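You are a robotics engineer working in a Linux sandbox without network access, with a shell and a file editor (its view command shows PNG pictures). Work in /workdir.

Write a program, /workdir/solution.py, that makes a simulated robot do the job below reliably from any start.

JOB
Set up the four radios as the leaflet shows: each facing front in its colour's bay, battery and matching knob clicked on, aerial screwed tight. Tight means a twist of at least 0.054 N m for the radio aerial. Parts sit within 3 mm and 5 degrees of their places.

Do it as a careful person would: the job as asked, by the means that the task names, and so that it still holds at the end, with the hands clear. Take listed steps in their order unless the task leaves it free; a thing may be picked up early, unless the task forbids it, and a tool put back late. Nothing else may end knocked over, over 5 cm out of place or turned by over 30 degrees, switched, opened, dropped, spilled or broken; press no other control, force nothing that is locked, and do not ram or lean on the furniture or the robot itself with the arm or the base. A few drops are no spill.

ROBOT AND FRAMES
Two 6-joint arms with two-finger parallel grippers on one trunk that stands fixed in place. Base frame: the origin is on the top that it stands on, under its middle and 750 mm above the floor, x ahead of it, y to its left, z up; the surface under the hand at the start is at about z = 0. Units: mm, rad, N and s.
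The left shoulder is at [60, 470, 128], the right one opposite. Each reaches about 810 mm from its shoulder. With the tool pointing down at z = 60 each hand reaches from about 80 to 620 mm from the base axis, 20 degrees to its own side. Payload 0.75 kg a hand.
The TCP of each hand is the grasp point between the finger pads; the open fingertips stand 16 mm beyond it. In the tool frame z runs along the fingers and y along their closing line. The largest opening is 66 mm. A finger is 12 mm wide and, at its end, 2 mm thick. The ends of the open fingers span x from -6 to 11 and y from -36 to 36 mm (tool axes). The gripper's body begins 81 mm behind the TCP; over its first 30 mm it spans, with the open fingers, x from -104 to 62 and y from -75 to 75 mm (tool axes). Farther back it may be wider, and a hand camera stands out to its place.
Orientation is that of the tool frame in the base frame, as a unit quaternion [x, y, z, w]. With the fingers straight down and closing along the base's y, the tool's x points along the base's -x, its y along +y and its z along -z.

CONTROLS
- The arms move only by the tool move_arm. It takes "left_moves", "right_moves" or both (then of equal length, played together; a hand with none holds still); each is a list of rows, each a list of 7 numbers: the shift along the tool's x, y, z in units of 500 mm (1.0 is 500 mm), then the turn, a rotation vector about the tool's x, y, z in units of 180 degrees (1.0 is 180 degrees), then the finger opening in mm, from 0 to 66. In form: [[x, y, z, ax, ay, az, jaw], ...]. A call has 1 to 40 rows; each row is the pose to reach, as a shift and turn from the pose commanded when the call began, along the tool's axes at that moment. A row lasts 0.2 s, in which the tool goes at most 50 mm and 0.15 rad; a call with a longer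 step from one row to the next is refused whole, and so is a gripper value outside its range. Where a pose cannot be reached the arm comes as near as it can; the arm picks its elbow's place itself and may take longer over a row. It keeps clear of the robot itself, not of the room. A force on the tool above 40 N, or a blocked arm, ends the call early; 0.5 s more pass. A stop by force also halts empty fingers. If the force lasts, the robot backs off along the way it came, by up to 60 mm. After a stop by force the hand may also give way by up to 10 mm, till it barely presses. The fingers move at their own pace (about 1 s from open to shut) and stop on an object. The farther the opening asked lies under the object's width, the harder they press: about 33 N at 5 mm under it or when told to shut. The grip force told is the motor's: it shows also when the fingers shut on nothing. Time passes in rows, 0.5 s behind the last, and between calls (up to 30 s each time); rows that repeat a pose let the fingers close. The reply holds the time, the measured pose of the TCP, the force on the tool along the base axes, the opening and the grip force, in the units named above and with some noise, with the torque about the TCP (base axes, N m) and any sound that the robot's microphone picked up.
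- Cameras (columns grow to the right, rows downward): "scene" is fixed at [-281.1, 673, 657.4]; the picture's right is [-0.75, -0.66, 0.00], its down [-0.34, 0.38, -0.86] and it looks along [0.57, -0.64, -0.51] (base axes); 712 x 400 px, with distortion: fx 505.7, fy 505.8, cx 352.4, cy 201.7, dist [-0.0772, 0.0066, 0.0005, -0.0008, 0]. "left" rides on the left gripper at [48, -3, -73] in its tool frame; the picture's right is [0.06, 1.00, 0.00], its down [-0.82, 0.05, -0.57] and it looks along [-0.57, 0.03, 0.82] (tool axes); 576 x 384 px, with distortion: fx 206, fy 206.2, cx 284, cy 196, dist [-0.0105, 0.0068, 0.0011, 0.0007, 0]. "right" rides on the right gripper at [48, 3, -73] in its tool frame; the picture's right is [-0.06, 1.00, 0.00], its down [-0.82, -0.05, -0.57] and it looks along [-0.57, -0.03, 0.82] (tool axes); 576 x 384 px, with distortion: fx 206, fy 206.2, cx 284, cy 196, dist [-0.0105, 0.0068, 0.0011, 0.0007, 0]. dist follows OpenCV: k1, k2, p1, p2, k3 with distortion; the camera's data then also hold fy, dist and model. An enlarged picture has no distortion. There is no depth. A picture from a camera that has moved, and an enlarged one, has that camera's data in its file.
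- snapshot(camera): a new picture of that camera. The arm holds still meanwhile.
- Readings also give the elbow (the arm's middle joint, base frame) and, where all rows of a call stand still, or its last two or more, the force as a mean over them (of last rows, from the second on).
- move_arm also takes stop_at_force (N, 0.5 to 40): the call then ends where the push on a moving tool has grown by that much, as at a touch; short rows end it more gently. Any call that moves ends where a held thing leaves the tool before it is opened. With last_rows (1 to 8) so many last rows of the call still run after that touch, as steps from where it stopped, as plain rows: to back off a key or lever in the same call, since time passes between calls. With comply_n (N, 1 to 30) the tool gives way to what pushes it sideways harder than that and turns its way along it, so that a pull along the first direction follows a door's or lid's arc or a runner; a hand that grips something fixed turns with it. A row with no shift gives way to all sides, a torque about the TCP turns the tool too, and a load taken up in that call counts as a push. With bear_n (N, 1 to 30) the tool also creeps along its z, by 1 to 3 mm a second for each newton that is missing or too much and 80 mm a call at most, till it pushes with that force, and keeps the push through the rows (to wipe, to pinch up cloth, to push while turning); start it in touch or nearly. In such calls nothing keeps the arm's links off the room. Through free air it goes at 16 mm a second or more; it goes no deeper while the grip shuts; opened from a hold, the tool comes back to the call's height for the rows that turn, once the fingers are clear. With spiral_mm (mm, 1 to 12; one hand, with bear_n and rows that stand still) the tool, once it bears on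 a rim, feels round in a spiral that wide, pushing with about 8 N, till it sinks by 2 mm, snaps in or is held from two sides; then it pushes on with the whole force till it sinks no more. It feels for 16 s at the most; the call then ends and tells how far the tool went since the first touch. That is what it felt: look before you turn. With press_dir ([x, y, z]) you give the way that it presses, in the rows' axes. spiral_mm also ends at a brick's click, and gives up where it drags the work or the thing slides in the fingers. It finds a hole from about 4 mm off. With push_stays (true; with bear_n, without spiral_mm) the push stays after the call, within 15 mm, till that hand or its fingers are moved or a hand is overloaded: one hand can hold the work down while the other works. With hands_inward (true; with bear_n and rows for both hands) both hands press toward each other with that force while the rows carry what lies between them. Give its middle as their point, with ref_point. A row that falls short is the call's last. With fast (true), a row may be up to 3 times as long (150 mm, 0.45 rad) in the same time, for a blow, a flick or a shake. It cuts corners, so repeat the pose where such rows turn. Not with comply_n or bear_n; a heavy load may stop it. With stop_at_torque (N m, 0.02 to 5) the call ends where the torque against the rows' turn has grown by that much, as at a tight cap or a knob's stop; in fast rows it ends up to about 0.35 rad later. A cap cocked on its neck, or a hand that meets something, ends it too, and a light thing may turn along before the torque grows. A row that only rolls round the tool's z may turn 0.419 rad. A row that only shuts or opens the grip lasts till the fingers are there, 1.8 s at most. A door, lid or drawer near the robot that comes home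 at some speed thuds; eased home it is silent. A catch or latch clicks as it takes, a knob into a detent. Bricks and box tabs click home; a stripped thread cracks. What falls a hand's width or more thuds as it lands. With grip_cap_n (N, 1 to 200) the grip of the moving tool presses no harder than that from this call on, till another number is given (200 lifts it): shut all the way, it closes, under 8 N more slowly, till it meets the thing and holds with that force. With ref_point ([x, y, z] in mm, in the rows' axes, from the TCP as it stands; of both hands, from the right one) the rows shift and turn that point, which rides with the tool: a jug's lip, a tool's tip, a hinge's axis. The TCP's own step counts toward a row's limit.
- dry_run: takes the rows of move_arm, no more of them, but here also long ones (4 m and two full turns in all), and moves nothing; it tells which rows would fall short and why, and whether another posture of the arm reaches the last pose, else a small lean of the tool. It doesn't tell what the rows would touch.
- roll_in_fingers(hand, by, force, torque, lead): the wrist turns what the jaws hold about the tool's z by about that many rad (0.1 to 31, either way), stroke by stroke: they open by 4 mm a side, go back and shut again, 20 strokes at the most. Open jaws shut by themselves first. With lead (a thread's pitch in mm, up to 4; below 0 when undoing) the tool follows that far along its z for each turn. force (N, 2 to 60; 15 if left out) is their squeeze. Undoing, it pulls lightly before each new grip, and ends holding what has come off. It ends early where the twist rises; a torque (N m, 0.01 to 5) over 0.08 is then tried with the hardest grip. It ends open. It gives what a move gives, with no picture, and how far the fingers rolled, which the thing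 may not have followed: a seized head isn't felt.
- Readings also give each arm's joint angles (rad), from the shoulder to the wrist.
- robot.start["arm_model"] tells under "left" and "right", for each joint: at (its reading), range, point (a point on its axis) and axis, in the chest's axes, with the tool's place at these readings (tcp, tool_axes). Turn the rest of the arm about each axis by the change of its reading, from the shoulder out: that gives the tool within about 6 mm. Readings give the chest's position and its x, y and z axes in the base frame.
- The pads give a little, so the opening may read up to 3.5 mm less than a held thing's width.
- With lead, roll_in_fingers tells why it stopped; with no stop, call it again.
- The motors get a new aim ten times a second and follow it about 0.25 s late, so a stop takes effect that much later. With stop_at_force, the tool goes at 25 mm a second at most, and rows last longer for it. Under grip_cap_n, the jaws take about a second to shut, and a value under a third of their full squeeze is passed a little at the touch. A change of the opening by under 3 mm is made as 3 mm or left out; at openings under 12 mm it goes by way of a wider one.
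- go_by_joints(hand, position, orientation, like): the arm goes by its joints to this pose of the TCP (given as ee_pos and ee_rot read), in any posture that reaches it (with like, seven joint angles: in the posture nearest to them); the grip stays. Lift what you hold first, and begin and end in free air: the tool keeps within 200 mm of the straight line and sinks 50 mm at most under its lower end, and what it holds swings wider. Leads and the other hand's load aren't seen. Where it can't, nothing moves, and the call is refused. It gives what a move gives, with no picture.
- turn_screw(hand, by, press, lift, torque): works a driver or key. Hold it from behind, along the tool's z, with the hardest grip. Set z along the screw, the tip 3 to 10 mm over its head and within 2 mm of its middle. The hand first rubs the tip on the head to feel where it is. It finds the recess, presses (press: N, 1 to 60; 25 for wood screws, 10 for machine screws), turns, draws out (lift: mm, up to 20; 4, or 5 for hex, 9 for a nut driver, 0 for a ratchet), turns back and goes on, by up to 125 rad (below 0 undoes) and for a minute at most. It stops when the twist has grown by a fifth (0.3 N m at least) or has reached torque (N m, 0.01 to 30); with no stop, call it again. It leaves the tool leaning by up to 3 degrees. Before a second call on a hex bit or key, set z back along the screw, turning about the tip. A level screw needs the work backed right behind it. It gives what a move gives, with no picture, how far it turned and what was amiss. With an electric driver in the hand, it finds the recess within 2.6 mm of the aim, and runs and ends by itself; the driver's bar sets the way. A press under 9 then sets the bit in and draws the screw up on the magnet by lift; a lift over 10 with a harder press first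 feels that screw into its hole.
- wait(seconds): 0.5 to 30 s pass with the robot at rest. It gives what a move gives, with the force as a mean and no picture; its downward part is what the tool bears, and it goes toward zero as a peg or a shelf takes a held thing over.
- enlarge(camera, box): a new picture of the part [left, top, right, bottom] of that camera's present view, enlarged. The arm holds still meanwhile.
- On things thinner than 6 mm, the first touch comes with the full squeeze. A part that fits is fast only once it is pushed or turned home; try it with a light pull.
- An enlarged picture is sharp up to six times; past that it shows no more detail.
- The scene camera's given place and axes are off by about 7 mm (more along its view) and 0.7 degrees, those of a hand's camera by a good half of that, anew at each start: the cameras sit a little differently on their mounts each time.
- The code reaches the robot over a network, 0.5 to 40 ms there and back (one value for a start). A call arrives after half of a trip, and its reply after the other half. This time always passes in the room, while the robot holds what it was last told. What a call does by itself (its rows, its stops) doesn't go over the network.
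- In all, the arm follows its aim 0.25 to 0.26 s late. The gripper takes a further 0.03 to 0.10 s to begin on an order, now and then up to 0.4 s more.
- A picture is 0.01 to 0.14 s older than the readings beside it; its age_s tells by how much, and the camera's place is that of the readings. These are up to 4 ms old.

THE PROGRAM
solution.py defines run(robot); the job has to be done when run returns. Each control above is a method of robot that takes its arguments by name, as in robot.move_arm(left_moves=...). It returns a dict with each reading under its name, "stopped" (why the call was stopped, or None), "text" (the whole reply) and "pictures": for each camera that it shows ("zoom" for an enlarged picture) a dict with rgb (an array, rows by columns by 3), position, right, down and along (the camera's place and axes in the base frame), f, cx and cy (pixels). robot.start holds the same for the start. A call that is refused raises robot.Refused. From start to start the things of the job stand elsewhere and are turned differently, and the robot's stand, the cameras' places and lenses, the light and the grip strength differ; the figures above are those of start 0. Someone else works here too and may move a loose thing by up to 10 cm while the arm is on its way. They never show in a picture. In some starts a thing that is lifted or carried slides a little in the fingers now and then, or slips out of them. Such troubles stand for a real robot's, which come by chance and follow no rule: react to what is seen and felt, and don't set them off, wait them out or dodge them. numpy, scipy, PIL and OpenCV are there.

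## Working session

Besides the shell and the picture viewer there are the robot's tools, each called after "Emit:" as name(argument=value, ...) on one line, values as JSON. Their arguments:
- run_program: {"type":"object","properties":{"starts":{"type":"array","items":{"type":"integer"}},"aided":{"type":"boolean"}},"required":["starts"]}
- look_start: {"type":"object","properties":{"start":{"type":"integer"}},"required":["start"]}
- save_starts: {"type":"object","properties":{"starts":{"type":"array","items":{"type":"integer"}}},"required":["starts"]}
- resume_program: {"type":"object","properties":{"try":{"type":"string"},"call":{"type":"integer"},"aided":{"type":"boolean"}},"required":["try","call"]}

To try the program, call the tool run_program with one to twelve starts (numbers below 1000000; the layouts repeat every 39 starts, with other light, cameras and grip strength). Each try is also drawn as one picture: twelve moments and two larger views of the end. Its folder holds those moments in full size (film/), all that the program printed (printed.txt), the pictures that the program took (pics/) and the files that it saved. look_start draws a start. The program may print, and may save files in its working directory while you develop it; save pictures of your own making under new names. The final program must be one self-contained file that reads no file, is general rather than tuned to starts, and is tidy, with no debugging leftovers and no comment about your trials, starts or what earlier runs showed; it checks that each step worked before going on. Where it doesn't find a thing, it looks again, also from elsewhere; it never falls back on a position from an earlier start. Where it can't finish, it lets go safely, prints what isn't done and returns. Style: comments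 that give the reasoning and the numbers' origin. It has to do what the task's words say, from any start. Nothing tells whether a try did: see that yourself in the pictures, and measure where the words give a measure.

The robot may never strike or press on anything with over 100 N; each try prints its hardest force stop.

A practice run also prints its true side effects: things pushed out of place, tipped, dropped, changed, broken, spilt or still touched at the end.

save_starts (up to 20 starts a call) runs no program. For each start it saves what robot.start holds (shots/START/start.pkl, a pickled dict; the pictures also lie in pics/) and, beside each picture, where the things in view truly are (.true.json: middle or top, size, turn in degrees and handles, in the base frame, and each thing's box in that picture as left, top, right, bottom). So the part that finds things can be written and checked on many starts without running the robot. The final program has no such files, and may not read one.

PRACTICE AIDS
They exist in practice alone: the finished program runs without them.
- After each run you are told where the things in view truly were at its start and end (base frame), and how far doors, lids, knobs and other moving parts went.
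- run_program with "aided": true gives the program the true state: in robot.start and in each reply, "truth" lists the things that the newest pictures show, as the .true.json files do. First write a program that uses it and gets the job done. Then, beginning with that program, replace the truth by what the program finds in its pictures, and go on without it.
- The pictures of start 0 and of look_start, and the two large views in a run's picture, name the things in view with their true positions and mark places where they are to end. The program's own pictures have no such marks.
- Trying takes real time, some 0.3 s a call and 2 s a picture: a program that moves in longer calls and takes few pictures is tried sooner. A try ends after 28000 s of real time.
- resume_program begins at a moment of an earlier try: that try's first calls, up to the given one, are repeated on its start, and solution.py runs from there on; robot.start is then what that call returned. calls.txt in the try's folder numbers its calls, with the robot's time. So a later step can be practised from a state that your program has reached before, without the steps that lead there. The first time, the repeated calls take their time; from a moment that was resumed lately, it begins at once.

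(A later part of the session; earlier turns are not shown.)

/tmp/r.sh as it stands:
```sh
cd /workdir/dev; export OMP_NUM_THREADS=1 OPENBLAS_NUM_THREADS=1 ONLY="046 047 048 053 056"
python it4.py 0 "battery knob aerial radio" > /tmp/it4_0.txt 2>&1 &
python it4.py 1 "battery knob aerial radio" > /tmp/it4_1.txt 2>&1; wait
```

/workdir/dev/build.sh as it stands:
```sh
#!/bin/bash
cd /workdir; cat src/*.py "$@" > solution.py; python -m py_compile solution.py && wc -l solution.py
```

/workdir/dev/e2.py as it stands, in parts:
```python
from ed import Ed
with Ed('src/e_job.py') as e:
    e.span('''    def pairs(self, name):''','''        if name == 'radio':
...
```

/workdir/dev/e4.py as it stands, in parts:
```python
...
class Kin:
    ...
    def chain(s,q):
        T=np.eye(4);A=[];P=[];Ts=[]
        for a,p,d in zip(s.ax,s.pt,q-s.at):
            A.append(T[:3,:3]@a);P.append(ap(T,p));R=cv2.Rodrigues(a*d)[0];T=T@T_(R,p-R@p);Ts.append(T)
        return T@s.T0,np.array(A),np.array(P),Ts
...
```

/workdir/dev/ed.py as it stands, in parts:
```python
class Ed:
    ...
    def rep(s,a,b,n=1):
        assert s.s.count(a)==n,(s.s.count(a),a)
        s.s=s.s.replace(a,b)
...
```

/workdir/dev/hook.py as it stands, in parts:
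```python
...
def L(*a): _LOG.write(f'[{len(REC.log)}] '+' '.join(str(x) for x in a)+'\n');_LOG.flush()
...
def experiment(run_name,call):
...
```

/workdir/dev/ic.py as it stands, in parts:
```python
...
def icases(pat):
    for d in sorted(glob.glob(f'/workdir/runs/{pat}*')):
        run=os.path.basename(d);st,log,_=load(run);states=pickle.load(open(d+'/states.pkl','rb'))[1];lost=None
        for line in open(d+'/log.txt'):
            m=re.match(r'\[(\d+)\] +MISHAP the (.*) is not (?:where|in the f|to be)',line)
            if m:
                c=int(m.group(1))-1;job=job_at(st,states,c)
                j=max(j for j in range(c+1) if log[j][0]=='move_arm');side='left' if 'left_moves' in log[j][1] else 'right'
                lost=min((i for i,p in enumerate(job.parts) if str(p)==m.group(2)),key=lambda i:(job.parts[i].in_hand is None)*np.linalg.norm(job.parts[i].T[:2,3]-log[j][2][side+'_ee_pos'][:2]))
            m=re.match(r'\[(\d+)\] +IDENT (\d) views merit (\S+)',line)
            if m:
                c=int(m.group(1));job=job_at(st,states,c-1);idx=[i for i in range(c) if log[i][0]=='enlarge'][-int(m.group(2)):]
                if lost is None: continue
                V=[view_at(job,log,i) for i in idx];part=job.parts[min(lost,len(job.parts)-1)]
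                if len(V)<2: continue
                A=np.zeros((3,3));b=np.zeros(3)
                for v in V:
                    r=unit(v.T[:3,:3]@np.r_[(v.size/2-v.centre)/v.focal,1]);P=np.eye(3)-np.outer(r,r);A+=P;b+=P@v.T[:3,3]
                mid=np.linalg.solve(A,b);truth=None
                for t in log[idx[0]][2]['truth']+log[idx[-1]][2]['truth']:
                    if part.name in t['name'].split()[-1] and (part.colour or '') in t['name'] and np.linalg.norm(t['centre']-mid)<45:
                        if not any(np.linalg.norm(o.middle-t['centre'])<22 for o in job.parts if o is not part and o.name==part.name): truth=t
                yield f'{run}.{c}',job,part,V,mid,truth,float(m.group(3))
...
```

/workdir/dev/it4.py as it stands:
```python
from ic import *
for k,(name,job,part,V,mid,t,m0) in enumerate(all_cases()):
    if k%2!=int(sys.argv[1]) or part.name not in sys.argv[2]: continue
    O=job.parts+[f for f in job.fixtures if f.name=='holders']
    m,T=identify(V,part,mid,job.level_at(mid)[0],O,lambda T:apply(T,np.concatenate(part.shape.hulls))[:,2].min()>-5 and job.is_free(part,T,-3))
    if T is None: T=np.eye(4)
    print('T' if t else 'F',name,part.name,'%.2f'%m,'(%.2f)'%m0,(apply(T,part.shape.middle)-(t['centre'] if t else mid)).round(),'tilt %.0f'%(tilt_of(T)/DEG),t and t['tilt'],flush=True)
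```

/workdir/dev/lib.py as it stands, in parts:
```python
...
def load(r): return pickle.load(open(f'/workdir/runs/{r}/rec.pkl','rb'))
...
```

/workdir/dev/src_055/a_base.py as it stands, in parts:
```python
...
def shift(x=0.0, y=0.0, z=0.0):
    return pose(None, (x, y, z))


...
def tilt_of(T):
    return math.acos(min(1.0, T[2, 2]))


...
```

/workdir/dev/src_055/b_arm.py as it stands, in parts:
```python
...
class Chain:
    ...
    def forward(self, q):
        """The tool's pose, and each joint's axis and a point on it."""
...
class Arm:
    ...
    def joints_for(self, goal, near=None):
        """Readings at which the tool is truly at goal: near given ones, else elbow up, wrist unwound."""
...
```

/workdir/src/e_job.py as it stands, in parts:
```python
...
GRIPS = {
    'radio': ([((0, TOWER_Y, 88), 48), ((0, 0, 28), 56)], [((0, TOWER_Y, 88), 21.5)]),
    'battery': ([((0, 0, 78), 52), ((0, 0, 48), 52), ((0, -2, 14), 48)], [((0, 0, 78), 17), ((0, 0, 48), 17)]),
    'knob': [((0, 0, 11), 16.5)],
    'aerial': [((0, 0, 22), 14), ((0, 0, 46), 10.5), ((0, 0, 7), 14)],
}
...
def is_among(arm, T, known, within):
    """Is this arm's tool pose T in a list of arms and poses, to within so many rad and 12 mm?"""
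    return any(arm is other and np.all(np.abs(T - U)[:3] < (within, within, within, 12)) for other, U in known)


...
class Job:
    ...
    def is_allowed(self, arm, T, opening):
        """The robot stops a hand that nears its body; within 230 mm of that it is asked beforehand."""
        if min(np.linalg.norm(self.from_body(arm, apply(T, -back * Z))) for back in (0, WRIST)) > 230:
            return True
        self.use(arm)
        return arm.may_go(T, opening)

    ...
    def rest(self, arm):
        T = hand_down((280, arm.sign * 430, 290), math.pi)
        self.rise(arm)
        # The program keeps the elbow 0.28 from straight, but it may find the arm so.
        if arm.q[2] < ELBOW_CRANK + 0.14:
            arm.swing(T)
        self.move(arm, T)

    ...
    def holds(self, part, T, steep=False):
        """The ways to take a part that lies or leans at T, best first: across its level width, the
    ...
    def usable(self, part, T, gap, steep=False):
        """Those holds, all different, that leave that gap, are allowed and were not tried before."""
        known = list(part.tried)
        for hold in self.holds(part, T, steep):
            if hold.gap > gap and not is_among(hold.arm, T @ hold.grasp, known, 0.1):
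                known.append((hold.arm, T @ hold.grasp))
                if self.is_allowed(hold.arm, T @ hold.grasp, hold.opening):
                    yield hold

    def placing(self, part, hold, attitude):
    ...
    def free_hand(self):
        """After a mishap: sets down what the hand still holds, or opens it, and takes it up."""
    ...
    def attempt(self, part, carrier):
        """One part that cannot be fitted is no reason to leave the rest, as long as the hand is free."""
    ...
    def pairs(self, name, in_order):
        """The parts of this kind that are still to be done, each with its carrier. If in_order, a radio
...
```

```bash
cd /workdir/dev; python - <<'E'
s=open('ic.py').read()
s=s.replace("np.linalg.norm(job.parts[i].T[:2,3]-log[j][2][side+'_ee_pos'][:2]))","np.linalg.norm(job.parts[i].T[:2,3]-log[j][2][side+'_ee_pos'][:2]),default=None)")
open('ic.py','w').write(s)
E
sed -i 's/ONLY="046 047 048 053 056"/ONLY="047 048 053 056"/' /tmp/r.sh; timeout 570 bash /tmp/r.sh; cat /tmp/it4_?.txt | sort -k3,3 -k1,1 -k4,4n
```

```text
F 048_start163.1270 aerial 0.18 (0.07) [ -2. -17. -13.] tilt 89 None
F 048_start163.1717 aerial 0.20 (0.14) [-16. -12.  44.] tilt 87 None
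F 048_start162.1285 aerial 0.22 (0.21) [-1.  6. 12.] tilt 112 None
F 048_start163.1255 aerial 0.27 (0.27) [  6.  -0. -27.] tilt 89 None
F 048_start163.1758 aerial 0.33 (0.37) [-21.   5.  -3.] tilt 33 None
F 048_start163.1245 aerial 0.35 (0.35) [-3. 17.  1.] tilt 88 None
F 048_start162.1292 aerial 0.38 (0.39) [ -3. -29.  20.] tilt 43 None
F 048_start165.1641 aerial 0.85 (0.75) [ 3. -2.  3.] tilt 0 None
F 048_start162.1539 aerial 0.89 (0.87) [ -9. -11.   9.] tilt 27 None
F 048_start161.1307 aerial 0.91 (0.90) [-1. -4. 13.] tilt 109 None
F 048_start163.1786 aerial 0.91 (0.91) [-0. -1.  4.] tilt 89 None
T 048_start165.1375 aerial 0.80 (0.80) [ 5. -3.  2.] tilt 90 90
T 056_start21.887 aerial 0.80 (0.77) [-4. -2. -0.] tilt 106 108
T 048_start158.954 aerial 0.81 (0.81) [-1.  4.  2.] tilt 88 90
T 048_start165.1264 aerial 0.81 (0.81) [ 5. -2.  2.] tilt 90 90
T 048_start159.1296 aerial 0.82 (0.81) [4. 1. 1.] tilt 108 108
T 048_start164.1106 aerial 0.82 (0.76) [-4.  2.  2.] tilt 13 12
T 048_start165.1319 aerial 0.82 (0.84) [ 5. -2.  2.] tilt 90 90
T 048_start161.1066 aerial 0.83 (0.83) [11. -4.  2.] tilt 0 0
T 048_start158.1359 aerial 0.84 (0.76) [-5.  3.  1.] tilt 14 13
T 048_start158.1389 aerial 0.84 (0.75) [-5.  2.  1.] tilt 14 13
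T 048_start161.857 aerial 0.84 (0.84) [10. -2.  3.] tilt 91 90
T 048_start165.1149 aerial 0.84 (0.84) [ 5. -2.  2.] tilt 90 90
T 048_start165.1535 aerial 0.84 (0.78) [ 9. -1.  1.] tilt 0 0
T 048_start158.1158 aerial 0.85 (0.83) [2. 3. 2.] tilt 23 22
T 048_start161.1193 aerial 0.85 (0.74) [17. -5.  2.] tilt 0 0
T 048_start165.1206 aerial 0.85 (0.80) [ 5. -2.  2.] tilt 90 90
T 048_start160.723 aerial 0.86 (0.87) [ 2. -0.  2.] tilt 109 109
T 048_start159.953 aerial 0.88 (0.88) [6. 2. 2.] tilt 107 107
T 048_start163.1333 aerial 0.89 (0.88) [14. -1.  1.] tilt 90 90
T 048_start159.1009 aerial 0.90 (0.89) [6. 2. 2.] tilt 93 93
T 048_start162.1308 aerial 0.91 (0.91) [9. 0. 2.] tilt 90 90
F 048_start163.420 battery 0.22 (0.22) [  2.  -5. -13.] tilt 99 None
F 048_start163.537 battery 0.24 (0.28) [ -3. -23.  10.] tilt 104 None
F 048_start163.547 battery 0.24 (0.21) [-9. 38.  3.] tilt 68 None
F 048_start163.606 battery 0.26 (0.30) [11.  6. -3.] tilt 90 None
F 048_start163.556 battery 0.27 (0.46) [ 7.  6. 42.] tilt 142 None
F 048_start163.658 battery 0.28 (0.26) [17. 22.  4.] tilt 43 None
F 048_start163.611 battery 0.32 (0.23) [  0. -38.  11.] tilt 102 None
F 048_start163.749 battery 0.32 (0.36) [23. 15.  6.] tilt 97 None
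F 048_start163.474 battery 0.33 (0.33) [ 9.  4. -2.] tilt 78 None
F 048_start163.498 battery 0.33 (0.38) [ 27. -28. -21.] tilt 80 None
F 048_start163.510 battery 0.33 (0.34) [  3.  21. -28.] tilt 86 None
F 048_start163.646 battery 0.33 (0.34) [24. 34.  1.] tilt 45 None
F 048_start163.589 battery 0.34 (0.37) [ -4. -27.  26.] tilt 67 None
F 048_start163.452 battery 0.35 (0.40) [-22. -16. -11.] tilt 89 None
F 048_start163.522 battery 0.35 (0.31) [-21.  -4. -14.] tilt 89 None
F 048_start163.411 battery 0.36 (0.40) [22. 12.  2.] tilt 82 None
F 048_start163.688 battery 0.36 (0.35) [ -8. -14.  28.] tilt 18 None
F 048_start163.737 battery 0.36 (0.35) [ 27. -25.  30.] tilt 22 None
F 048_start163.434 battery 0.37 (0.35) [-1. -3. -1.] tilt 80 None
F 048_start163.461 battery 0.37 (0.27) [-21. -16. -22.] tilt 92 None
F 048_start163.664 battery 0.38 (0.38) [-13. -11.  14.] tilt 19 None
F 048_start163.580 battery 0.39 (0.38) [14.  3. -1.] tilt 104 None
F 048_start163.762 battery 0.39 (0.37) [-11.  -9.  -7.] tilt 75 None
F 048_start163.697 battery 0.41 (0.39) [ 15.  26. -16.] tilt 87 None
F 048_start163.706 battery 0.43 (0.41) [15. 15. -7.] tilt 78 None
F 048_start163.620 battery 0.45 (0.45) [-12. -18. -11.] tilt 88 None
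T 047_start134.330 battery 0.78 (0.71) [-5. -1.  3.] tilt 0 0
T 056_start22.345 battery 0.78 (0.78) [ 10. -10.   1.] tilt 95 94
T 048_start163.802 battery 0.79 (0.74) [15. -2.  2.] tilt 105 105
T 048_start160.358 battery 0.83 (0.68) [ 2. -0.  3.] tilt 0 0
T 048_start160.395 battery 0.83 (0.93) [2. 0. 3.] tilt 0 0
T 048_start162.789 battery 0.83 (0.83) [12. -3.  0.] tilt 91 90
T 048_start164.290 battery 0.84 (0.84) [-4.  3.  1.] tilt 98 98
T 048_start164.513 battery 0.84 (0.85) [-6.  2.  1.] tilt 30 29
T 048_start158.626 battery 0.85 (0.85) [-6.  4.  0.] tilt 90 89
T 048_start161.409 battery 0.86 (0.86) [10. -3.  2.] tilt 83 82
T 048_start165.498 battery 0.87 (0.87) [ 4. -2.  1.] tilt 79 78
T 048_start162.581 battery 0.88 (0.88) [12. -2.  1.] tilt 97 97
T 047_start133.404 battery 0.89 (0.84) [-1.  4.  2.] tilt 0 0
T 048_start158.399 battery 0.89 (0.89) [2. 4. 2.] tilt 101 101
T 048_start162.335 battery 0.90 (0.91) [ 9. -2.  1.] tilt 92 92
T 048_start163.279 battery 0.90 (0.88) [12. -2.  3.] tilt 0 0
T 048_start165.716 battery 0.90 (0.87) [ 9. -2.  1.] tilt 0 0
T 048_start159.424 battery 0.91 (0.78) [6. 1. 2.] tilt 0 0
T 048_start165.632 battery 0.93 (0.93) [ 9. -2.  1.] tilt 0 0
T 048_start164.655 battery 0.95 (0.95) [-6.  2.  1.] tilt 93 92
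T 047_start135.727 knob 0.36 (0.32) [ 16. -36.  -7.] tilt 86 88
T 047_start135.745 knob 0.38 (0.31) [ 15. -37.  -6.] tilt 101 88
T 047_start135.762 knob 0.68 (0.55) [11. -1.  2.] tilt 87 88
T 053_start171.484 knob 0.80 (0.80) [3. 3. 2.] tilt 87 87
T 047_start130.600 knob 0.90 (0.90) [-4.  6.  1.] tilt 0 0
T 048_start162.922 knob 0.90 (0.85) [ 9. -2.  2.] tilt 87 88
T 047_start156.871 knob 0.91 (0.91) [10. -1.  1.] tilt 0 0
T 053_start167.552 knob 0.91 (0.91) [ 5. -0.  0.] tilt 0 0
T 047_start156.950 knob 0.92 (0.92) [11.  0.  0.] tilt 0 0
T 048_start159.771 knob 0.92 (0.83) [6. 1. 3.] tilt 90 88
T 048_start161.654 knob 0.92 (0.93) [10. -4.  2.] tilt 0 0
T 048_start163.1015 knob 0.92 (0.91) [13. -1.  3.] tilt 0 0
T 048_start164.947 knob 0.92 (0.92) [-6.  2.  1.] tilt 0 0
T 048_start165.1034 knob 0.92 (0.92) [ 9. -3.  1.] tilt 0 0
T 053_start175.574 knob 0.92 (0.92) [10. -4.  0.] tilt 0 0
T 047_start156.628 knob 0.93 (0.88) [ 8. -2.  2.] tilt 89 88
T 053_start174.597 knob 0.93 (0.93) [11. -1.  3.] tilt 88 88
T 047_start131.616 knob 0.94 (0.93) [-2.  2.  1.] tilt 0 0
T 048_start165.849 knob 0.96 (0.96) [ 5. -2.  2.] tilt 179 180
T 048_start161.164 radio 0.73 (0.73) [12. -6.  1.] tilt 0 0
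T 048_start158.285 radio 0.74 (0.74) [-5.  5.  1.] tilt 1 0
T 048_start165.234 radio 0.74 (0.74) [ 5. -3.  1.] tilt 0 0
T 047_start156.164 radio 0.75 (0.75) [ 9. -2.  0.] tilt 0 0
T 048_start158.130 radio 0.75 (0.75) [1. 4. 3.] tilt 14 14
T 048_start164.138 radio 0.76 (0.76) [-4.  3.  1.] tilt 0 0
T 047_start156.286 radio 0.77 (0.77) [10. -0. -0.] tilt 0 0
T 048_start163.168 radio 0.78 (0.78) [15. -2.  1.] tilt 0 0
T 053_start166.108 radio 0.79 (0.79) [ 1. -4.  2.] tilt 0 0
T 056_start22.219 radio 0.80 (0.81) [ 24. -11.  -1.] tilt 0 0
T 048_start165.101 radio 0.81 (0.81) [ 5. -3.  2.] tilt 26 26
T 048_start159.252 radio 0.87 (0.87) [5. 1. 1.] tilt 90 90
```

```bash
cd /workdir/dev; cat > sl.py <<'E'
import pickle,sys,glob,re,numpy as np,os
np.set_printoptions(suppress=True,precision=0)
for pat in sys.argv[1:]:
  for d in sorted(glob.glob(f'/workdir/runs/{pat}*')):
    if not os.path.exists(d+'/log.txt'): continue
    txt=open(d+'/log.txt').read()
    if 'left the tool' not in txt and 'fingers any more' not in txt: continue
    st,log,notes=pickle.load(open(d+'/rec.pkl','rb'));L=txt.split('\n')
    for n,l in enumerate(L):
        m=re.match(r'\[(\d+)\] +MISHAP the (.*) is not in the fingers',l)
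        if not m: continue
        c=int(m[1])-1;j=max(j for j in range(c+1) if log[j][0]=='move_arm');side='left' if 'left_moves' in log[j][1] else 'right'
        js=[i for i in range(j+1) if log[i][0]=='move_arm' and side+'_moves' in log[i][1]]
        g=max(i for i in js if log[i][2][side+'_gripper_width']-log[js[js.index(i)-1]][2][side+'_gripper_width']<-4 and i<j and log[i][2][side+'_gripper_width']>5)
        f=next((x for x in L[n:] if 'FOUND AGAIN' in x or 'not found' in x),'')
        print(d[-12:],m[2],side,'grip',np.array(log[g][2][side+'_ee_pos']),'from',np.array(log[js[-2]][2][side+'_ee_pos']),'at',np.array(log[j][2][side+'_ee_pos']),'dt %.0f'%(log[j][2]['time_s']-log[g][2]['time_s']),re.sub(' +',' ',f.split('AGAIN')[-1])[:70])
E
python sl.py 033 034 035 037 041 044 046 047 053 056
```

```text
046_start118 aerial left grip [216. 348.  44.] from [219. 354. 227.] at [242. 218. 227.] dt 8  aerial [265.5 271.3 15. ] tilt 91 yaw 74 buried 0.0
046_start121 red radio right grip [ 358. -369.   97.] from [ 357. -369.  116.] at [ 356. -368.  226.] dt 4  red radio [ 368.6 -371.8 62.2] tilt 0 yaw -90 buried 0.0
046_start122 aerial left grip [221. 275.  44.] from [221. 274.  69.] at [218. 275. 177.] dt 5  aerial [ 47.7 131.7 8.5] tilt 89 yaw 42 buried 0.0
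046_start123 red radio right grip [ 363. -314.   97.] from [ 362. -314.  117.] at [ 363. -316.  215.] dt 3  red radio [ 363.4 -316.6 62.2] tilt 0 yaw 73 buried 0.0
047_start133 battery right grip [ 296. -252.   98.] from [ 297. -253.  121.] at [ 298. -252.  190.] dt 3  battery [ 294.9 -250.2 55. ] tilt 0 yaw -90 buried 13.5
047_start134 battery right grip [ 246. -305.   98.] from [ 246. -306.  121.] at [ 247. -307.  173.] dt 3  battery [ 248.5 -311.6 55. ] tilt 0 yaw -97 buried 13.5
047_start156 green radio right grip [ 382. -295.   96.] from [ 383. -296.  116.] at [ 382. -294.  200.] dt 3  green radio [ 392. -302.4 62.2] tilt 0 yaw -150 buried 0.0
047_start156 blue radio left grip [381. 199.  96.] from [113.  56. 226.] at [114.  53. 162.] dt 9  blue radio [131. 61.1 53.2] tilt 0 yaw -90 buried 0.0
047_start156 blue knob right grip [ 227. -335.   27.] from [ 227. -334.  167.] at [ 248. -198.  166.] dt 7  blue knob [ 260.1 -347.9 18.8] tilt 89 yaw 5 buried 0.0
047_start156 yellow knob left grip [224. 169.  24.] from [223. 168.  49.] at [222. 167. 166.] dt 4  yellow knob [165.5 150.3 8.5] tilt 0 yaw 8 buried 0.0
053_start166 red radio right grip [ 362. -306.   97.] from [ 362. -306.  118.] at [ 362. -310.  224.] dt 4  red radio [ 374.4 -316.4 62.2] tilt 0 yaw -89 buried 0.0
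053_start167 blue knob right grip [ 211. -322.   28.] from [ 213. -322.  166.] at [123.  -4. 164.] dt 8  blue knob [145.2 -57.4 8.5] tilt 0 yaw -1 buried 0.0
053_start174 blue knob left grip [165.  45.  19.] from [164.  46. 170.] at [164.  46. 171.] dt 5  blue knob [260. 85.6 10.7] tilt 88 yaw -29 buried 0.0
053_start174 blue knob could not be fitted; the blue knob left grip [165.  45.  19.] from [247.  69. 223.] at [247.  69. 224.] dt 76 
/056_start21 aerial left grip [233. 451.  43.] from [234. 453.  67.] at [234. 455. 186.] dt 4  aerial [182.3 450.1 14.4] tilt 105 yaw -93 buried 0.0
/056_start21 aerial could not be fitted; the aerial left grip [233. 451.  43.] from [186. 506. 212.] at [186. 506. 213.] dt 45 
/056_start22 yellow radio left grip [357. 366.  98.] from [357. 366. 120.] at [357. 365. 230.] dt 4  yellow radio [392. 361.2 62.2] tilt 0 yaw -91 buried 0.0
/056_start22 battery right grip [ 278. -253.   98.] from [ 276. -253.  224.] at [ 276. -246.  227.] dt 5  battery [ 289.6 -157.6 30.9] tilt 95 yaw 95 buried 0.0
/056_start24 aerial left grip [209. 395.  44.] from [210. 394.  70.] at [208. 399. 173.] dt 5  aerial [140.1 406.8 9.3] tilt 100 yaw -44 buried 0.0
/056_start24 aerial could not be fitted; the aerial left grip [209. 395.  44.] from [171. 402. 226.] at [171. 402. 226.] dt 35 
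```

```bash
cd /workdir/dev; cat x19.py; grep -n -A60 "is not in the fingers" ../runs/056_start21/log.txt | cut -c1-200 | head -90
```

```text
@experiment('056_start21',903)
def _x(job,arm):
    job.rest(arm);job.travel(arm,hand_down((260,430,200),math.pi))
    for bearing in (-10,-45):
      for r in (105,120,135,150):
        for tilt in (0,15,30,45):
            line=''
            for roll in range(-180,180,30):
                out=turn(Z*bearing*DEG)@X;p=arm.chain.shoulder*(1,1,0)+r*out+(16+2)*Z
                R=turn(np.cross(Z,out)*tilt*DEG)@hand_down(p,(bearing+180+roll)*DEG)[:3,:3]
                T=pose(R,p-16*Z-16*R[:,2])
                q=arm.joints_for(T)
                ok=arm.reaches(T)
                ends=[arm.joints_for(shift(*d)@T) for d in (70*Z,35*Z,0*Z)]
                way=list(np.linspace(arm.q,ends[0],7)[1:-1])
                text=job.robot._r.dry_run(**arm.rows([arm.chain.forward(q+arm.lead)[0] for q in way+ends],24))['text']
                rows=[int(v) for v in re.findall(r'\d+',text.split('(')[0])]
                c='.' if 8 not in rows else ('B' if 'body' in text else 'J')
                if c=='.' and (6 in rows or 7 in rows): c=':'
                line+=(c+('+' if ok else '-')).ljust(3)
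                if roll==0: extra=f'q {q/DEG} stretch {arm.stretch(T):.0f} bend {arm.bend(T)/DEG:.0f}'
            L(bearing,r,tilt,line,extra)
401:[857]   MISHAP the aerial is not in the fingers any more __init__ dropped
402-[871]      not allowed [223.3 467.3 265.2] [  0.   0. -10.]
403-[872]      not allowed [216.7 464.4 265.2] [  0.   0. -10.]
404-[873]      not allowed [230.5 467.1 265.2] [  0.   0. -10.]
405-[874]      not allowed [223.3 405.9 261.4] [-0.   2.6 -9.7]
406-[875]      not allowed [242.6 408.8 261.4] [-1.1  2.3 -9.7]
407-[876]      not allowed [204.5 411.5 261.4] [ 1.1  2.3 -9.7]
408-[886]      not allowed [178.3 383.7 162.2] [-0.   5.  -8.7]
409-[887]      not allowed [204.9 388.2 162.2] [-2.1  4.5 -8.7]
410-[887]   IDENT 2 views merit 0.77 [182.3 450.1  14.4] tilt 105
411-[887]   FOUND AGAIN aerial [182.3 450.1  14.4] tilt 105 yaw -93 buried 0.0
412-[888]      not allowed [192.8 458.5  29.2] [-1.4 -1.1 -9.8]
413-[889]      not allowed [191.1 457.1  29.8] [  0.  -0. -10.]
414-[890]      not allowed [194.4 459.8  28.2] [-2.7 -2.1 -9.4]
415-[891]      not allowed [195.9 461.   26.8] [-3.9 -3.1 -8.7]
416-[892]      not allowed [190.6 456.8  29.9] [-2.7 -2.1 -9.4]
417-[893]      not allowed [192.4 458.2  29.4] [-3.9 -3.1 -8.7]
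418-[894]      not allowed [188.8 455.3  30.1] [-1.4 -1.1 -9.8]
419-[895]      not allowed [187.  453.9  29.8] [  0.  -0. -10.]
420-[896]      not allowed [177.9 446.5  20.4] [-3.9 -3.1 -8.7]
421-[897]      not allowed [174.4 443.6  23. ] [-3.9 -3.1 -8.7]
422-[898]      not allowed [176.4 445.3  21.8] [-2.7 -2.1 -9.4]
423-[899]      not allowed [201.1 465.2  30.2] [ 1.4  1.1 -9.8]
424-[900]      not allowed [172.6 442.2  23.5] [-2.7 -2.1 -9.4]
425-[901]      not allowed [174.3 443.6  18.8] [-1.4 -1.1 -9.8]
426-[901]   MISHAP the aerial lies where it cannot be taken plan_turn g
427:[904]   MISHAP the aerial could not be fitted; the aerial is not in the fingers any more; the aerial lies where it cannot be taken install _install
428-[904] install aerial blue radio
429-[909]     sight 171 aerial  sup 0.95 n 63 d [ 2.1 -0.7  1.3  0.1 -0.   0. ]
430-[916]     glide [ 0.7 -0.9  0.5] [ 0.1 -0.9  0.2] [-1.1  0.4  2.4]
431-[919]     sight 172 aerial held sup 0.75 n 61 d [-0.   0.7  2.2  0.1 -1.3 -0. ]
432-[919]   picked True left aerial w 12.7 [ 0.6  0.5 32.9]
433-[923]     sight 173 aerial held sup 1.00 n 61 d [-0.2 -0.   0.2 -0.2  0.1 -0. ]
434-[924]     sight 174 blue radio  sup 0.80 n 132 d [-0.4 -0.3 -0.1 -0.  -0.   0.1]
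435-[924]    rel [ 0.8 -0.5 25.9 -0.3 -0.3]
436-[927]     glide [ 0.2 -0.3 -0.6] [ 0.2 -0.2  0.1] [ 0.9 -0.9  1.7]
437-[928]     sight 175 aerial held sup 1.00 n 61 d [-0.  0.  0.  0.  0. -0.]
438-[929]     sight 176 blue radio  sup 0.84 n 122 d [ 0.1 -0.  -0.4 -0.  -0.1 -0.9]
439-[929]    rel [ 0.4 -0.3 16.5  0.3 -0.2]
440-[933]     glide [-0.5  1.2 -6.1] [ 0.8 -0.3 -0.2] [-1.5  0.5 16.2]
441-[934]   !! move_arm ['the left tool went since the first touch: [1.7, -0.6, -3.7]']
442-[934]      press 6 {'spiral_mm': 2} tip [206.8 146.1 115.4] F [ 0.   2.4 14.9] w 12.7 t 1269.3
443-[935]      press 6 {} tip [206.5 146.3 115.4] F [-0.4  1.7  2.3] w 12.7 t 1272.3
444-[936]     sight 177 aerial held sup 1.00 n 62 d [-0.5 -0.3  0.6 -0.8  1.1  0. ]
445-[937]     sight 178 blue radio  sup 0.84 n 107 d [-0.2  0.3  0.4 -0.  -0.7 -1.3]
446-[937]    rel [ 1.1 -2.6  4.3 -0.4 -0.8]
447-[938]      roll 1.01 -> 1.0 F [0.5 2.  3.1] Tq 0.04 w 12.7 g 32.7
448-[941]     sight 179 aerial  sup 0.92 n 91 d [ 4.8 -1.2  2.7  0.1  0.2  0. ]
449-[945]      centred [ 0.2  0.5 17.7]
450-[947]      roll 5.68 -> 5.66 F [ 1.6 -1.3 -0.2] Tq -0.01 w 12.4 g 33.8
451-[950]     sight 180 aerial  sup 0.96 n 94 d [-1.   0.1 -0.2  0.2  0.1  0. ]
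452-[954]      centred [ 0.8  0.3 15.6]
453-[956]      roll 5.71 -> 5.7 F [ 1.4 -1.4 -0.8] Tq -0.01 w 12.4 g 33.0
454-[959]     sight 181 aerial  sup 0.94 n 95 d [ 0.1  0.3 -0.8  0.1  0.1  0. ]
455-[960]      centred [ 0.6  0.7 16.3]
456-[962]      roll 5.73 -> 5.72 F [-0.7  2.4  0.7] Tq 0.03 w 12.4 g 32.6
457-[965]     sight 182 aerial  sup 0.95 n 94 d [-0.  -0.3 -1.   0.   0.   0. ]
458-[965]      centred [ 1.  -0.9 13.7]
459-[967]   !! move_arm ['stopped in row 6 (left hand): the torque grew by the amount asked; the commanded pose is now the measured one']
460-[967]      roll 5.73 -> 0.67 F [ 1.9 -0.1 -0.6] Tq -0.11 w 12.7 g 32.9
461-[969]     sight 183 aerial  sup 0.78 n 92 d [ 0.3 -0.8 -0.5 -0.1  0.1 -0. ]
462-[969]      centred [ 0.4 -0.5 14.3]
463-[971]   !! move_arm ['stopped in row 3 (left hand): the torque grew by the amount asked; the commanded pose is now the measured one']
464-[971]      roll 5.06 -> 0.1 F [ 0.8  0.3 -0.3] Tq -0.12 w 12.4 g 32.9
465-[975]     sight 184 aerial  sup 1.00 n 92 d [ 0.  -0.1  0.2 -0.1  0.2 -0. ]
466-[975]   done aerial [ 4.1 -1.9  0.5  0.1  0.6  0. ]
467-[975] install aerial green radio
468-[976]      not allowed [192.8 458.5  29.2] [-1.4 -1.1 -9.8]
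469-[977]      not allowed [191.1 457.1  29.8] [  0.  -0. -10.]
470-[978]      not allowed [194.4 459.8  28.2] [-2.7 -2.1 -9.4]
471-[979]      not allowed [195.9 461.   26.8] [-3.9 -3.1 -8.7]
472-[980]      not allowed [190.6 456.8  29.9] [-2.7 -2.1 -9.4]
473-[981]      not allowed [192.4 458.2  29.4] [-3.9 -3.1 -8.7]
474-[982]      not allowed [188.8 455.3  30.1] [-1.4 -1.1 -9.8]
475-[983]      not allowed [187.  453.9  29.8] [  0.  -0. -10.]
476-[984]      not allowed [177.9 446.5  20.4] [-3.9 -3.1 -8.7]
477-[985]      not allowed [174.4 443.6  23. ] [-3.9 -3.1 -8.7]
478-[986]      not allowed [176.4 445.3  21.8] [-2.7 -2.1 -9.4]
479-[987]      not allowed [201.1 465.2  30.2] [ 1.4  1.1 -9.8]
480-[988]      not allowed [172.6 442.2  23.5] [-2.7 -2.1 -9.4]
481-[989]      not allowed [174.3 443.6  18.8] [-1.4 -1.1 -9.8]
482-[989]   MISHAP the aerial lies where it cannot be taken plan_turn g
483-[992]   MISHAP the aerial could not be fitted; the aerial lies where it cannot be taken install _install
```

```bash
cd /workdir/dev; cat > x20.py <<'E'
@experiment('056_start21',903)
def _x(job,arm):
    part=[p for p in job.parts if p.name=='aerial' and tilt_of(p.T)>1][0]
    GRIPS['aerial'].append(((0,0,2),14))
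    L(part.middle,part.T[:3,2])
    known=[]
    for hold in job.holds(part,part.T):
        T=part.T@hold.grasp
        if is_among(hold.arm,T,known,0.1) and 0: continue
        if hold.gap<-3 or hold.opening>hold.width+8: continue
        known.append((hold.arm,T))
        ds=(70*Z,35*Z,15*Z,0*Z,3*X,3*Y,-3*X,-3*Y,6*X,6*Y,-6*X,-6*Y,-4*Z)
        ends=[arm.joints_for(shift(*d)@T) for d in ds]
        way=list(np.linspace(arm.q,ends[0],7)[1:-1])
        text=job.robot._r.dry_run(**arm.rows([arm.chain.forward(q+arm.lead)[0] for q in way+ends],hold.opening))['text']
        rows=[int(v)-6 for v in re.findall(r'\d+',text.split('(')[0])]
        L(T[:3,3],T[:3,2]*10,'x',T[:3,0]*10,'gap %.0f'%hold.gap,''.join('X' if k in rows else '.' for k in range(len(ds))),text.split('(')[-1][:60] if rows else '')
E
./build.sh dev/hook.py dev/x20.py
```

```text
2289 solution.py
```

Emit:
resume_program(try="056_start21", call=903, aided=true)

```text
start 21: the program ran to its end; ended at 1222 s after 58 calls; force stops 0; side effects: crew radios aerial2 is still touched; picture: runs/058_start21/film.png
truly, at the start (base frame, mm): radio charger middle [227.0, 46.0, 17.0], turned 97.0 degrees; red crew radio middle [360.0, -312.0, 63.0], turned -176.0 degrees; yellow crew radio middle [365.0, 390.0, 63.0], turned -135.0 degrees; green crew radio middle [367.0, -202.0, 63.0], turned -90.0 degrees; blue crew radio middle [367.0, 292.0, 63.0], turned -93.0 degrees; radio battery middle [297.0, -322.0, 55.0], turned -90.0 degrees; red channel knob middle [228.0, 392.0, 18.0], turned -93.0 degrees; radio aerial middle [223.0, -294.0, 40.0], turned -90.0 degrees; radio battery middle [303.0, 416.0, 55.0], turned -93.0 degrees; yellow channel knob middle [212.0, 258.0,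 18.0], turned -10.0 degrees; radio aerial middle [231.0, 448.0, 40.0], turned -93.0 degrees; radio battery middle [297.0, -202.0, 55.0], turned -90.0 degrees; green channel knob middle [223.0, -350.0, 18.0], turned -90.0 degrees; radio aerial middle [223.0, -174.0, 40.0], turned -90.0 degrees; radio battery middle [296.0, 296.0, 55.0], turned -93.0 degrees; blue channel knob middle [216.0, -214.0, 18.0], turned 166.0 degrees
truly, at the end (base frame, mm): radio charger middle [227.0, 46.0, 17.0], turned 97.0 degrees; red crew radio middle [227.0, -72.0, 66.0], turned 98.0 degrees; yellow crew radio middle [218.0, 6.0, 66.0], turned 98.0 degrees; green crew radio middle [209.0, 83.0, 66.0], turned 97.0 degrees; blue crew radio middle [200.0, 160.0, 66.0], turned 97.0 degrees; radio battery middle [207.0, 4.0, 64.0], turned 97.0 degrees; red channel knob middle [234.0, -57.0, 119.0], turned 114.0 degrees; radio aerial middle [229.0, -6.0, 141.0], turned 59.0 degrees; radio battery middle [198.0, 81.0, 64.0], turned 97.0 degrees; yellow channel knob middle [225.0, 20.0, 119.0], turned -122.0 degrees; radio aerial middle [185.0, 452.0, 13.0], turned 126.0 degrees; radio battery middle [216.0, -73.0, 64.0], turned 98.0 degrees; green channel knob middle [216.0, 97.0, 119.0], turned -143.0 degrees; radio aerial middle [238.0, -83.0, 141.0], turned 29.0 degrees; radio battery middle [188.0, 159.0, 64.0], turned 97.0 degrees; blue channel knob middle [207.0, 175.0, 119.0], turned 97.0 degrees
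```

```bash
cd /workdir; cut -c1-170 runs/058_start21/log.txt | head -70
```

```text
[903] [182.3 450.1  14.4] [-0.7 -0.6 -0.3]
[903] [192.8 458.5  29.2] [-1.4 -1.1 -9.8] x [-7.7 -6.2  1.7] gap 6 .XXXXXXXXXXXX row 7: the arm would meet the robot's body; short by 37.0 mm
[903] [194.4 459.8  28.2] [-2.7 -2.1 -9.4] x [-7.3 -5.9  3.4] gap 5 .XXXXXXXXXXXX row 7: the arm would meet the robot's body; short by 36.0 mm
[903] [195.9 461.   26.8] [-3.9 -3.1 -8.7] x [-6.7 -5.4  5. ] gap 5 .XXXXXXXXXXXX row 7: the arm would meet the robot's body; short by 37.0 mm
[903] [190.6 456.8  29.9] [-2.7 -2.1 -9.4] x [ 7.3  5.9 -3.4] gap 4 XXXXXXXXXXXXX row 6: the arm would meet the robot's body; short by 4.0 mm 
[903] [191.1 457.1  29.8] [  0.  -0. -10.] x [-7.8 -6.3  0. ] gap 4 .XXXXXXXXXXXX row 7: the arm would meet the robot's body; short by 36.0 mm
[903] [192.4 458.2  29.4] [-3.9 -3.1 -8.7] x [ 6.7  5.4 -5. ] gap 4 XXXXXXXXXXXXX row 6: the arm would meet the robot's body; short by 5.0 mm 
[903] [188.8 455.3  30.1] [-1.4 -1.1 -9.8] x [ 7.7  6.2 -1.7] gap 1 XXXXXXXXXXXXX row 6: the arm would meet the robot's body; short by 3.0 mm 
[903] [204.1 467.6  33.2] [-1.4 -1.1 -9.8] x [-7.7 -6.2  1.7] gap 4 ..XXXXXXXXXXX row 8: the arm would meet the robot's body; short by 18.0 mm
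[903] [202.3 466.2  33.8] [  0.  -0. -10.] x [-7.8 -6.3  0. ] gap 4 .XXXXXXXXXXXX row 7: the arm would meet the robot's body; short by 6.0 mm 
[903] [200.1 464.4  34.1] [-1.4 -1.1 -9.8] x [ 7.7  6.2 -1.7] gap 4 .XXXXXXXXXXXX row 7: the arm would meet the robot's body; short by 7.0 mm 
[903] [205.7 468.9  32.2] [-2.7 -2.1 -9.4] x [-7.3 -5.9  3.4] gap 3 ...X..XX..XXX row 9: the arm would meet the robot's body; short by 6.0 mm 
[903] [187.  453.9  29.8] [  0.  -0. -10.] x [ 7.8  6.3 -0. ] gap -1 .XXXXXXXXXXXX row 7: the arm would meet the robot's body; short by 37.0 mm
[903] [202.3 466.2  29.8] [  0.  -0. -10.] x [-7.8 -6.3  0. ] gap 1 .XXXXXXXXXXXX row 7: the arm would meet the robot's body; short by 9.0 mm 
[903] [209.4 471.9  33.5] [-2.7 -2.1 -9.4] x [-7.3 -5.9  3.4] gap 4 ..........X.. row 16: the arm would meet the robot's body; short by 3.0 mm
[903] [207.8 470.6  34.5] [-1.4 -1.1 -9.8] x [-7.7 -6.2  1.7] gap 4 ...XXXXX.XXXX row 9: the arm would meet the robot's body; short by 16.0 mm
[903] [206.1 469.3  35.2] [  0.  -0. -10.] x [-7.8 -6.3  0. ] gap 4 ..XXXXXXXXXXX row 8: the arm would meet the robot's body; short by 15.0 mm
[903] [201.9 465.8  33.9] [-2.7 -2.1 -9.4] x [ 7.3  5.9 -3.4] gap 2 ..XXXXXXXXXXX row 8: the arm would meet the robot's body; short by 21.0 mm
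[903] [206.1 469.3  31.2] [  0.  -0. -10.] x [-7.8 -6.3  0. ] gap 3 ..XXXXXXXXXXX row 8: the arm would meet the robot's body; short by 19.0 mm
[903] [203.8 467.4  35.4] [-1.4 -1.1 -9.8] x [ 7.7  6.2 -1.7] gap 4 ..XXXXXXXXXXX row 8: the arm would meet the robot's body; short by 16.0 mm
[903] [210.9 473.1  32.1] [-3.9 -3.1 -8.7] x [-6.7 -5.4  5. ] gap 4 ............. 
[903] [207.1 470.1  30.8] [-3.9 -3.1 -8.7] x [-6.7 -5.4  5. ] gap 1 ............. 
[903] [205.6 468.9  35.3] [-2.7 -2.1 -9.4] x [ 7.3  5.9 -3.4] gap 4 ...X..XX..XXX row 9: the arm would meet the robot's body; short by 11.0 mm
[903] [205.6 468.8  27.3] [-3.9 -3.1 -8.7] x [-6.7 -5.4  5. ] gap 0 ..........X.. row 16: the arm would meet the robot's body; short by 4.0 mm
[903] [204.8 468.2  31.5] [ 1.4  1.1 -9.8] x [-7.7 -6.2 -1.7] gap 3 ..XXXXXXXXXXX row 8: the arm would meet the robot's body; short by 24.0 mm
[903] [204.6 468.1  28.4] [-2.7 -2.1 -9.4] x [-7.3 -5.9  3.4] gap 0 ...XXXXX.XXXX row 9: the arm would meet the robot's body; short by 16.0 mm
[903] [203.5 467.2  29.2] [-1.4 -1.1 -9.8] x [-7.7 -6.2  1.7] gap 0 .XXXXXXXXXXXX row 7: the arm would meet the robot's body; short by 4.0 mm 
[903] [206.1 469.3  26.2] [  0.  -0. -10.] x [-7.8 -6.3  0. ] gap 1 ..XXXXXXXXXXX row 8: the arm would meet the robot's body; short by 24.0 mm
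[903] [198.3 463.   29.8] [  0.  -0. -10.] x [ 7.8  6.3 -0. ] gap 0 .XXXXXXXXXXXX row 7: the arm would meet the robot's body; short by 14.0 mm
[903] [207.3 470.2  30.6] [-1.4 -1.1 -9.8] x [-7.7 -6.2  1.7] gap 2 ..XXXXXXXXXXX row 8: the arm would meet the robot's body; short by 8.0 mm 
[903] [175.4 444.4  18. ] [-2.7 -2.1 -9.4] x [-7.3 -5.9  3.4] gap -2 XXXXXXXXXXXXX row 6: the arm would meet the robot's body; short by 22.0 mm
[903] [177.9 446.5  20.4] [-3.9 -3.1 -8.7] x [-6.7 -5.4  5. ] gap -1 XXXXXXXXXXXXX row 6: the arm would meet the robot's body; short by 21.0 mm
[903] [203.3 467.   31.5] [-1.4 -1.1 -9.8] x [ 7.7  6.2 -1.7] gap 2 ..XXXXXXXXXXX row 8: the arm would meet the robot's body; short by 21.0 mm
[903] [199.5 464.   30.2] [-1.4 -1.1 -9.8] x [ 7.7  6.2 -1.7] gap 0 .XXXXXXXXXXXX row 7: the arm would meet the robot's body; short by 14.0 mm
[903] [176.4 445.3  21.8] [-2.7 -2.1 -9.4] x [-7.3 -5.9  3.4] gap -1 XXXXXXXXXXXXX row 6: the arm would meet the robot's body; short by 17.0 mm
[903] [207.4 470.3  34.7] [-3.9 -3.1 -8.7] x [ 6.7  5.4 -5. ] gap 4 ............. 
[903] [200.8 465.   30.2] [-2.7 -2.1 -9.4] x [ 7.3  5.9 -3.4] gap 0 .XXXXXXXXXXXX row 7: the arm would meet the robot's body; short by 9.0 mm 
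[903] [209.3 471.9  28.7] [-3.9 -3.1 -8.7] x [-6.7 -5.4  5. ] gap 2 ............. 
[903] [176.3 445.2  16.9] [-3.9 -3.1 -8.7] x [-6.7 -5.4  5. ] gap -3 XXXXXXXXXXXXX row 5: the arm would meet the robot's body; short by 3.0 mm 
[903] [208.4 471.1  29.7] [-2.7 -2.1 -9.4] x [-7.3 -5.9  3.4] gap 2 .......X..XX. row 13: the arm would meet the robot's body; short by 5.0 mm
[903] [202.1 466.   29.9] [-3.9 -3.1 -8.7] x [ 6.7  5.4 -5. ] gap 0 ......X...XX. row 12: the arm would meet the robot's body; short by 3.0 mm
[903] [204.6 468.   31.5] [-2.7 -2.1 -9.4] x [ 7.3  5.9 -3.4] gap 2 ..XXXXXX..XXX row 8: the arm would meet the robot's body; short by 7.0 mm 
[903] [202.  466.   26.2] [  0.  -0. -10.] x [ 7.8  6.3 -0. ] gap 0 .XXXXXXXXXXXX row 7: the arm would meet the robot's body; short by 12.0 mm
[903] [171.6 441.4  19.8] [-2.7 -2.1 -9.4] x [ 7.3  5.9 -3.4] gap -2 XXXXXXXXXXXXX row 6: the arm would meet the robot's body; short by 20.0 mm
[903] [203.6 467.3  33.4] [-3.9 -3.1 -8.7] x [ 6.7  5.4 -5. ] gap 1 ..........X.. row 16: the arm would meet the robot's body; short by 3.0 mm
[903] [205.8 469.   31.3] [-3.9 -3.1 -8.7] x [ 6.7  5.4 -5. ] gap 2 ............. 
[903] [172.6 442.2  23.5] [-2.7 -2.1 -9.4] x [ 7.3  5.9 -3.4] gap -1 XXXXXXXXXXXXX row 6: the arm would meet the robot's body; short by 16.0 mm
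[903] [198.3 463.   33.8] [  0.  -0. -10.] x [ 7.8  6.3 -0. ] gap 0 .XXXXXXXXXXXX row 7: the arm would meet the robot's body; short by 10.0 mm
[903] [174.3 443.6  18.8] [-1.4 -1.1 -9.8] x [-7.7 -6.2  1.7] gap -3 XXXXXXXXXXXXX row 6: the arm would meet the robot's body; short by 19.0 mm
[903] [174.4 443.6  23. ] [-3.9 -3.1 -8.7] x [ 6.7  5.4 -5. ] gap -1 XXXXXXXXXXXXX row 6: the arm would meet the robot's body; short by 16.0 mm
[903] [172.8 442.4  19.5] [-3.9 -3.1 -8.7] x [ 6.7  5.4 -5. ] gap -3 XXXXXXXXXXXXX row 6: the arm would meet the robot's body; short by 21.0 mm
[903] [204.3 467.8  35.4] [ 1.4  1.1 -9.8] x [-7.7 -6.2 -1.7] gap 2 ..XXXXXXXXXXX row 8: the arm would meet the robot's body; short by 21.0 mm
[903] [174.8 444.   22.8] [-1.4 -1.1 -9.8] x [-7.7 -6.2  1.7] gap -2 XXXXXXXXXXXXX row 6: the arm would meet the robot's body; short by 14.0 mm
[903] [202.  466.   31.2] [  0.  -0. -10.] x [ 7.8  6.3 -0. ] gap 0 .XXXXXXXXXXXX row 7: the arm would meet the robot's body; short by 7.0 mm 
[903] [201.1 465.2  30.2] [ 1.4  1.1 -9.8] x [-7.7 -6.2 -1.7] gap -2 .XXXXXXXXXXXX row 7: the arm would meet the robot's body; short by 13.0 mm
[903] [202.  466.   35.2] [  0.  -0. -10.] x [ 7.8  6.3 -0. ] gap 0 ..XXXXXXXXXXX row 8: the arm would meet the robot's body; short by 23.0 mm
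[903] [200.5 464.8  34.1] [ 1.4  1.1 -9.8] x [-7.7 -6.2 -1.7] gap -3 .XXXXXXXXXXXX row 7: the arm would meet the robot's body; short by 7.0 mm 
[903] [200.9 465.   30.6] [ 1.4  1.1 -9.8] x [7.7 6.2 1.7] gap -2 .XXXXXXXXXXXX row 7: the arm would meet the robot's body; short by 9.0 mm 
[903] [200.3 464.6  34.5] [ 1.4  1.1 -9.8] x [7.7 6.2 1.7] gap -3 .XXXXXXXXXXXX row 7: the arm would meet the robot's body; short by 6.0 mm 
```

```bash
cd /workdir/dev; python - <<'E'
from ed import Ed
with Ed('src/e_job.py') as e:
    e.rep("""            if hold.gap > gap and not is_among(hold.arm, T @ hold.grasp, known, 0.1):
                known.append((hold.arm, T @ hold.grasp))
                if self.is_allowed(hold.arm, T @ hold.grasp, hold.opening):
                    yield hold
""","""            arm, tool = hold.arm, T @ hold.grasp
            if hold.gap > gap and not is_among(arm, tool, known, 0.1) and self.is_allowed(arm, tool, hold.opening):
                known.append((arm, tool))
                yield hold
""")
    e.rep("((0, 0, 46), 10.5), ((0, 0, 7), 14)],","((0, 0, 46), 10.5), ((0, 0, 6), 14), ((0, 0, 55), 10)],")
E
cat > x21.py <<'E'
@experiment('056_start21',903)
def _x(job,arm):
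    part=[p for p in job.parts if p.name=='aerial' and tilt_of(p.T)>1][0]
    job.free_hand()
    for p,c in job.pairs('aerial',True):
        if p is part: job.attempt(p,c)
    job.rest(job.active)
E
./build.sh dev/hook.py dev/x21.py
```

```text
2279 solution.py
```

Emit:
resume_program(try="056_start21", call=903, aided=true)

```text
start 21: the program ran to its end; ended at 1298 s after 122 calls; force stops 0; side effects: none; picture: runs/059_start21/film.png
truly, at the start (base frame, mm): radio charger middle [227.0, 46.0, 17.0], turned 97.0 degrees; red crew radio middle [360.0, -312.0, 63.0], turned -176.0 degrees; yellow crew radio middle [365.0, 390.0, 63.0], turned -135.0 degrees; green crew radio middle [367.0, -202.0, 63.0], turned -90.0 degrees; blue crew radio middle [367.0, 292.0, 63.0], turned -93.0 degrees; radio battery middle [297.0, -322.0, 55.0], turned -90.0 degrees; red channel knob middle [228.0, 392.0, 18.0], turned -93.0 degrees; radio aerial middle [223.0, -294.0, 40.0], turned -90.0 degrees; radio battery middle [303.0, 416.0, 55.0], turned -93.0 degrees; yellow channel knob middle [212.0, 258.0, 18.0], turned -10.0 degrees; radio aerial middle [231.0, 448.0, 40.0], turned -93.0 degrees; radio battery middle [297.0, -202.0, 55.0], turned -90.0 degrees; green channel knob middle [223.0, -350.0, 18.0], turned -90.0 degrees; radio aerial middle [223.0, -174.0, 40.0], turned -90.0 degrees; radio battery middle [296.0, 296.0, 55.0], turned -93.0 degrees; blue channel knob middle [216.0, -214.0, 18.0], turned 166.0 degrees
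truly, at the end (base frame, mm): radio charger middle [227.0, 46.0, 17.0], turned 97.0 degrees; red crew radio middle [227.0, -72.0, 66.0], turned 98.0 degrees; yellow crew radio middle [218.0, 6.0, 66.0], turned 98.0 degrees; green crew radio middle [209.0, 83.0, 66.0], turned 97.0 degrees; blue crew radio middle [200.0, 160.0, 66.0], turned 97.0 degrees; radio battery middle [207.0, 4.0, 64.0], turned 97.0 degrees; red channel knob middle [234.0, -57.0, 119.0], turned 114.0 degrees; radio aerial middle [229.0, -6.0, 141.0], turned 59.0 degrees; radio battery middle [198.0, 81.0, 64.0], turned 97.0 degrees; yellow channel knob middle [225.0, 20.0, 119.0], turned -122.0 degrees; radio aerial middle [179.0, 461.0, 7.0], turned -21.0 degrees; radio battery middle [216.0, -73.0, 64.0], turned 98.0 degrees; green channel knob middle [216.0, 97.0, 119.0], turned -143.0 degrees; radio aerial middle [238.0, -83.0, 141.0], turned 29.0 degrees; radio battery middle [188.0, 159.0, 64.0], turned 97.0 degrees; blue channel knob middle [207.0, 175.0, 119.0], turned 97.0 degrees
the aerial could not be fitted; the aerial is not where it was; the aerial lies where it cannot be taken
```

```bash
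cd /workdir; grep -c "not allowed" runs/059_start21/log.txt; grep -v "not allowed" runs/059_start21/log.txt | cut -c1-190 | head -60
```

```text
82
[906] install aerial green radio
[932]   TURN aerial left merit 1.5 open 28 pick z [-3.9 -3.1 -8.7] x up 0.50 goal [ 69.8 262.2   6.7] tilt 90 z [ 6.9 -1.7 -7. ]
[935]     sight 0 aerial  sup 0.20 n 95 d [-4.4  9.4 -8.3  2.1  1.7 -0. ]
[935]   MISHAP the aerial is not where it was __init__ turn_up
[971]   IDENT 3 views merit 0.84 [175.5 458.4  12.6] tilt 103
[971]   FOUND AGAIN aerial [175.5 458.4  12.6] tilt 103 yaw -35 buried 0.0
[1021]   MISHAP the aerial lies where it cannot be taken plan_turn g
[1024]   MISHAP the aerial could not be fitted; the aerial is not where it was; the aerial lies where it cannot be taken install _install
```

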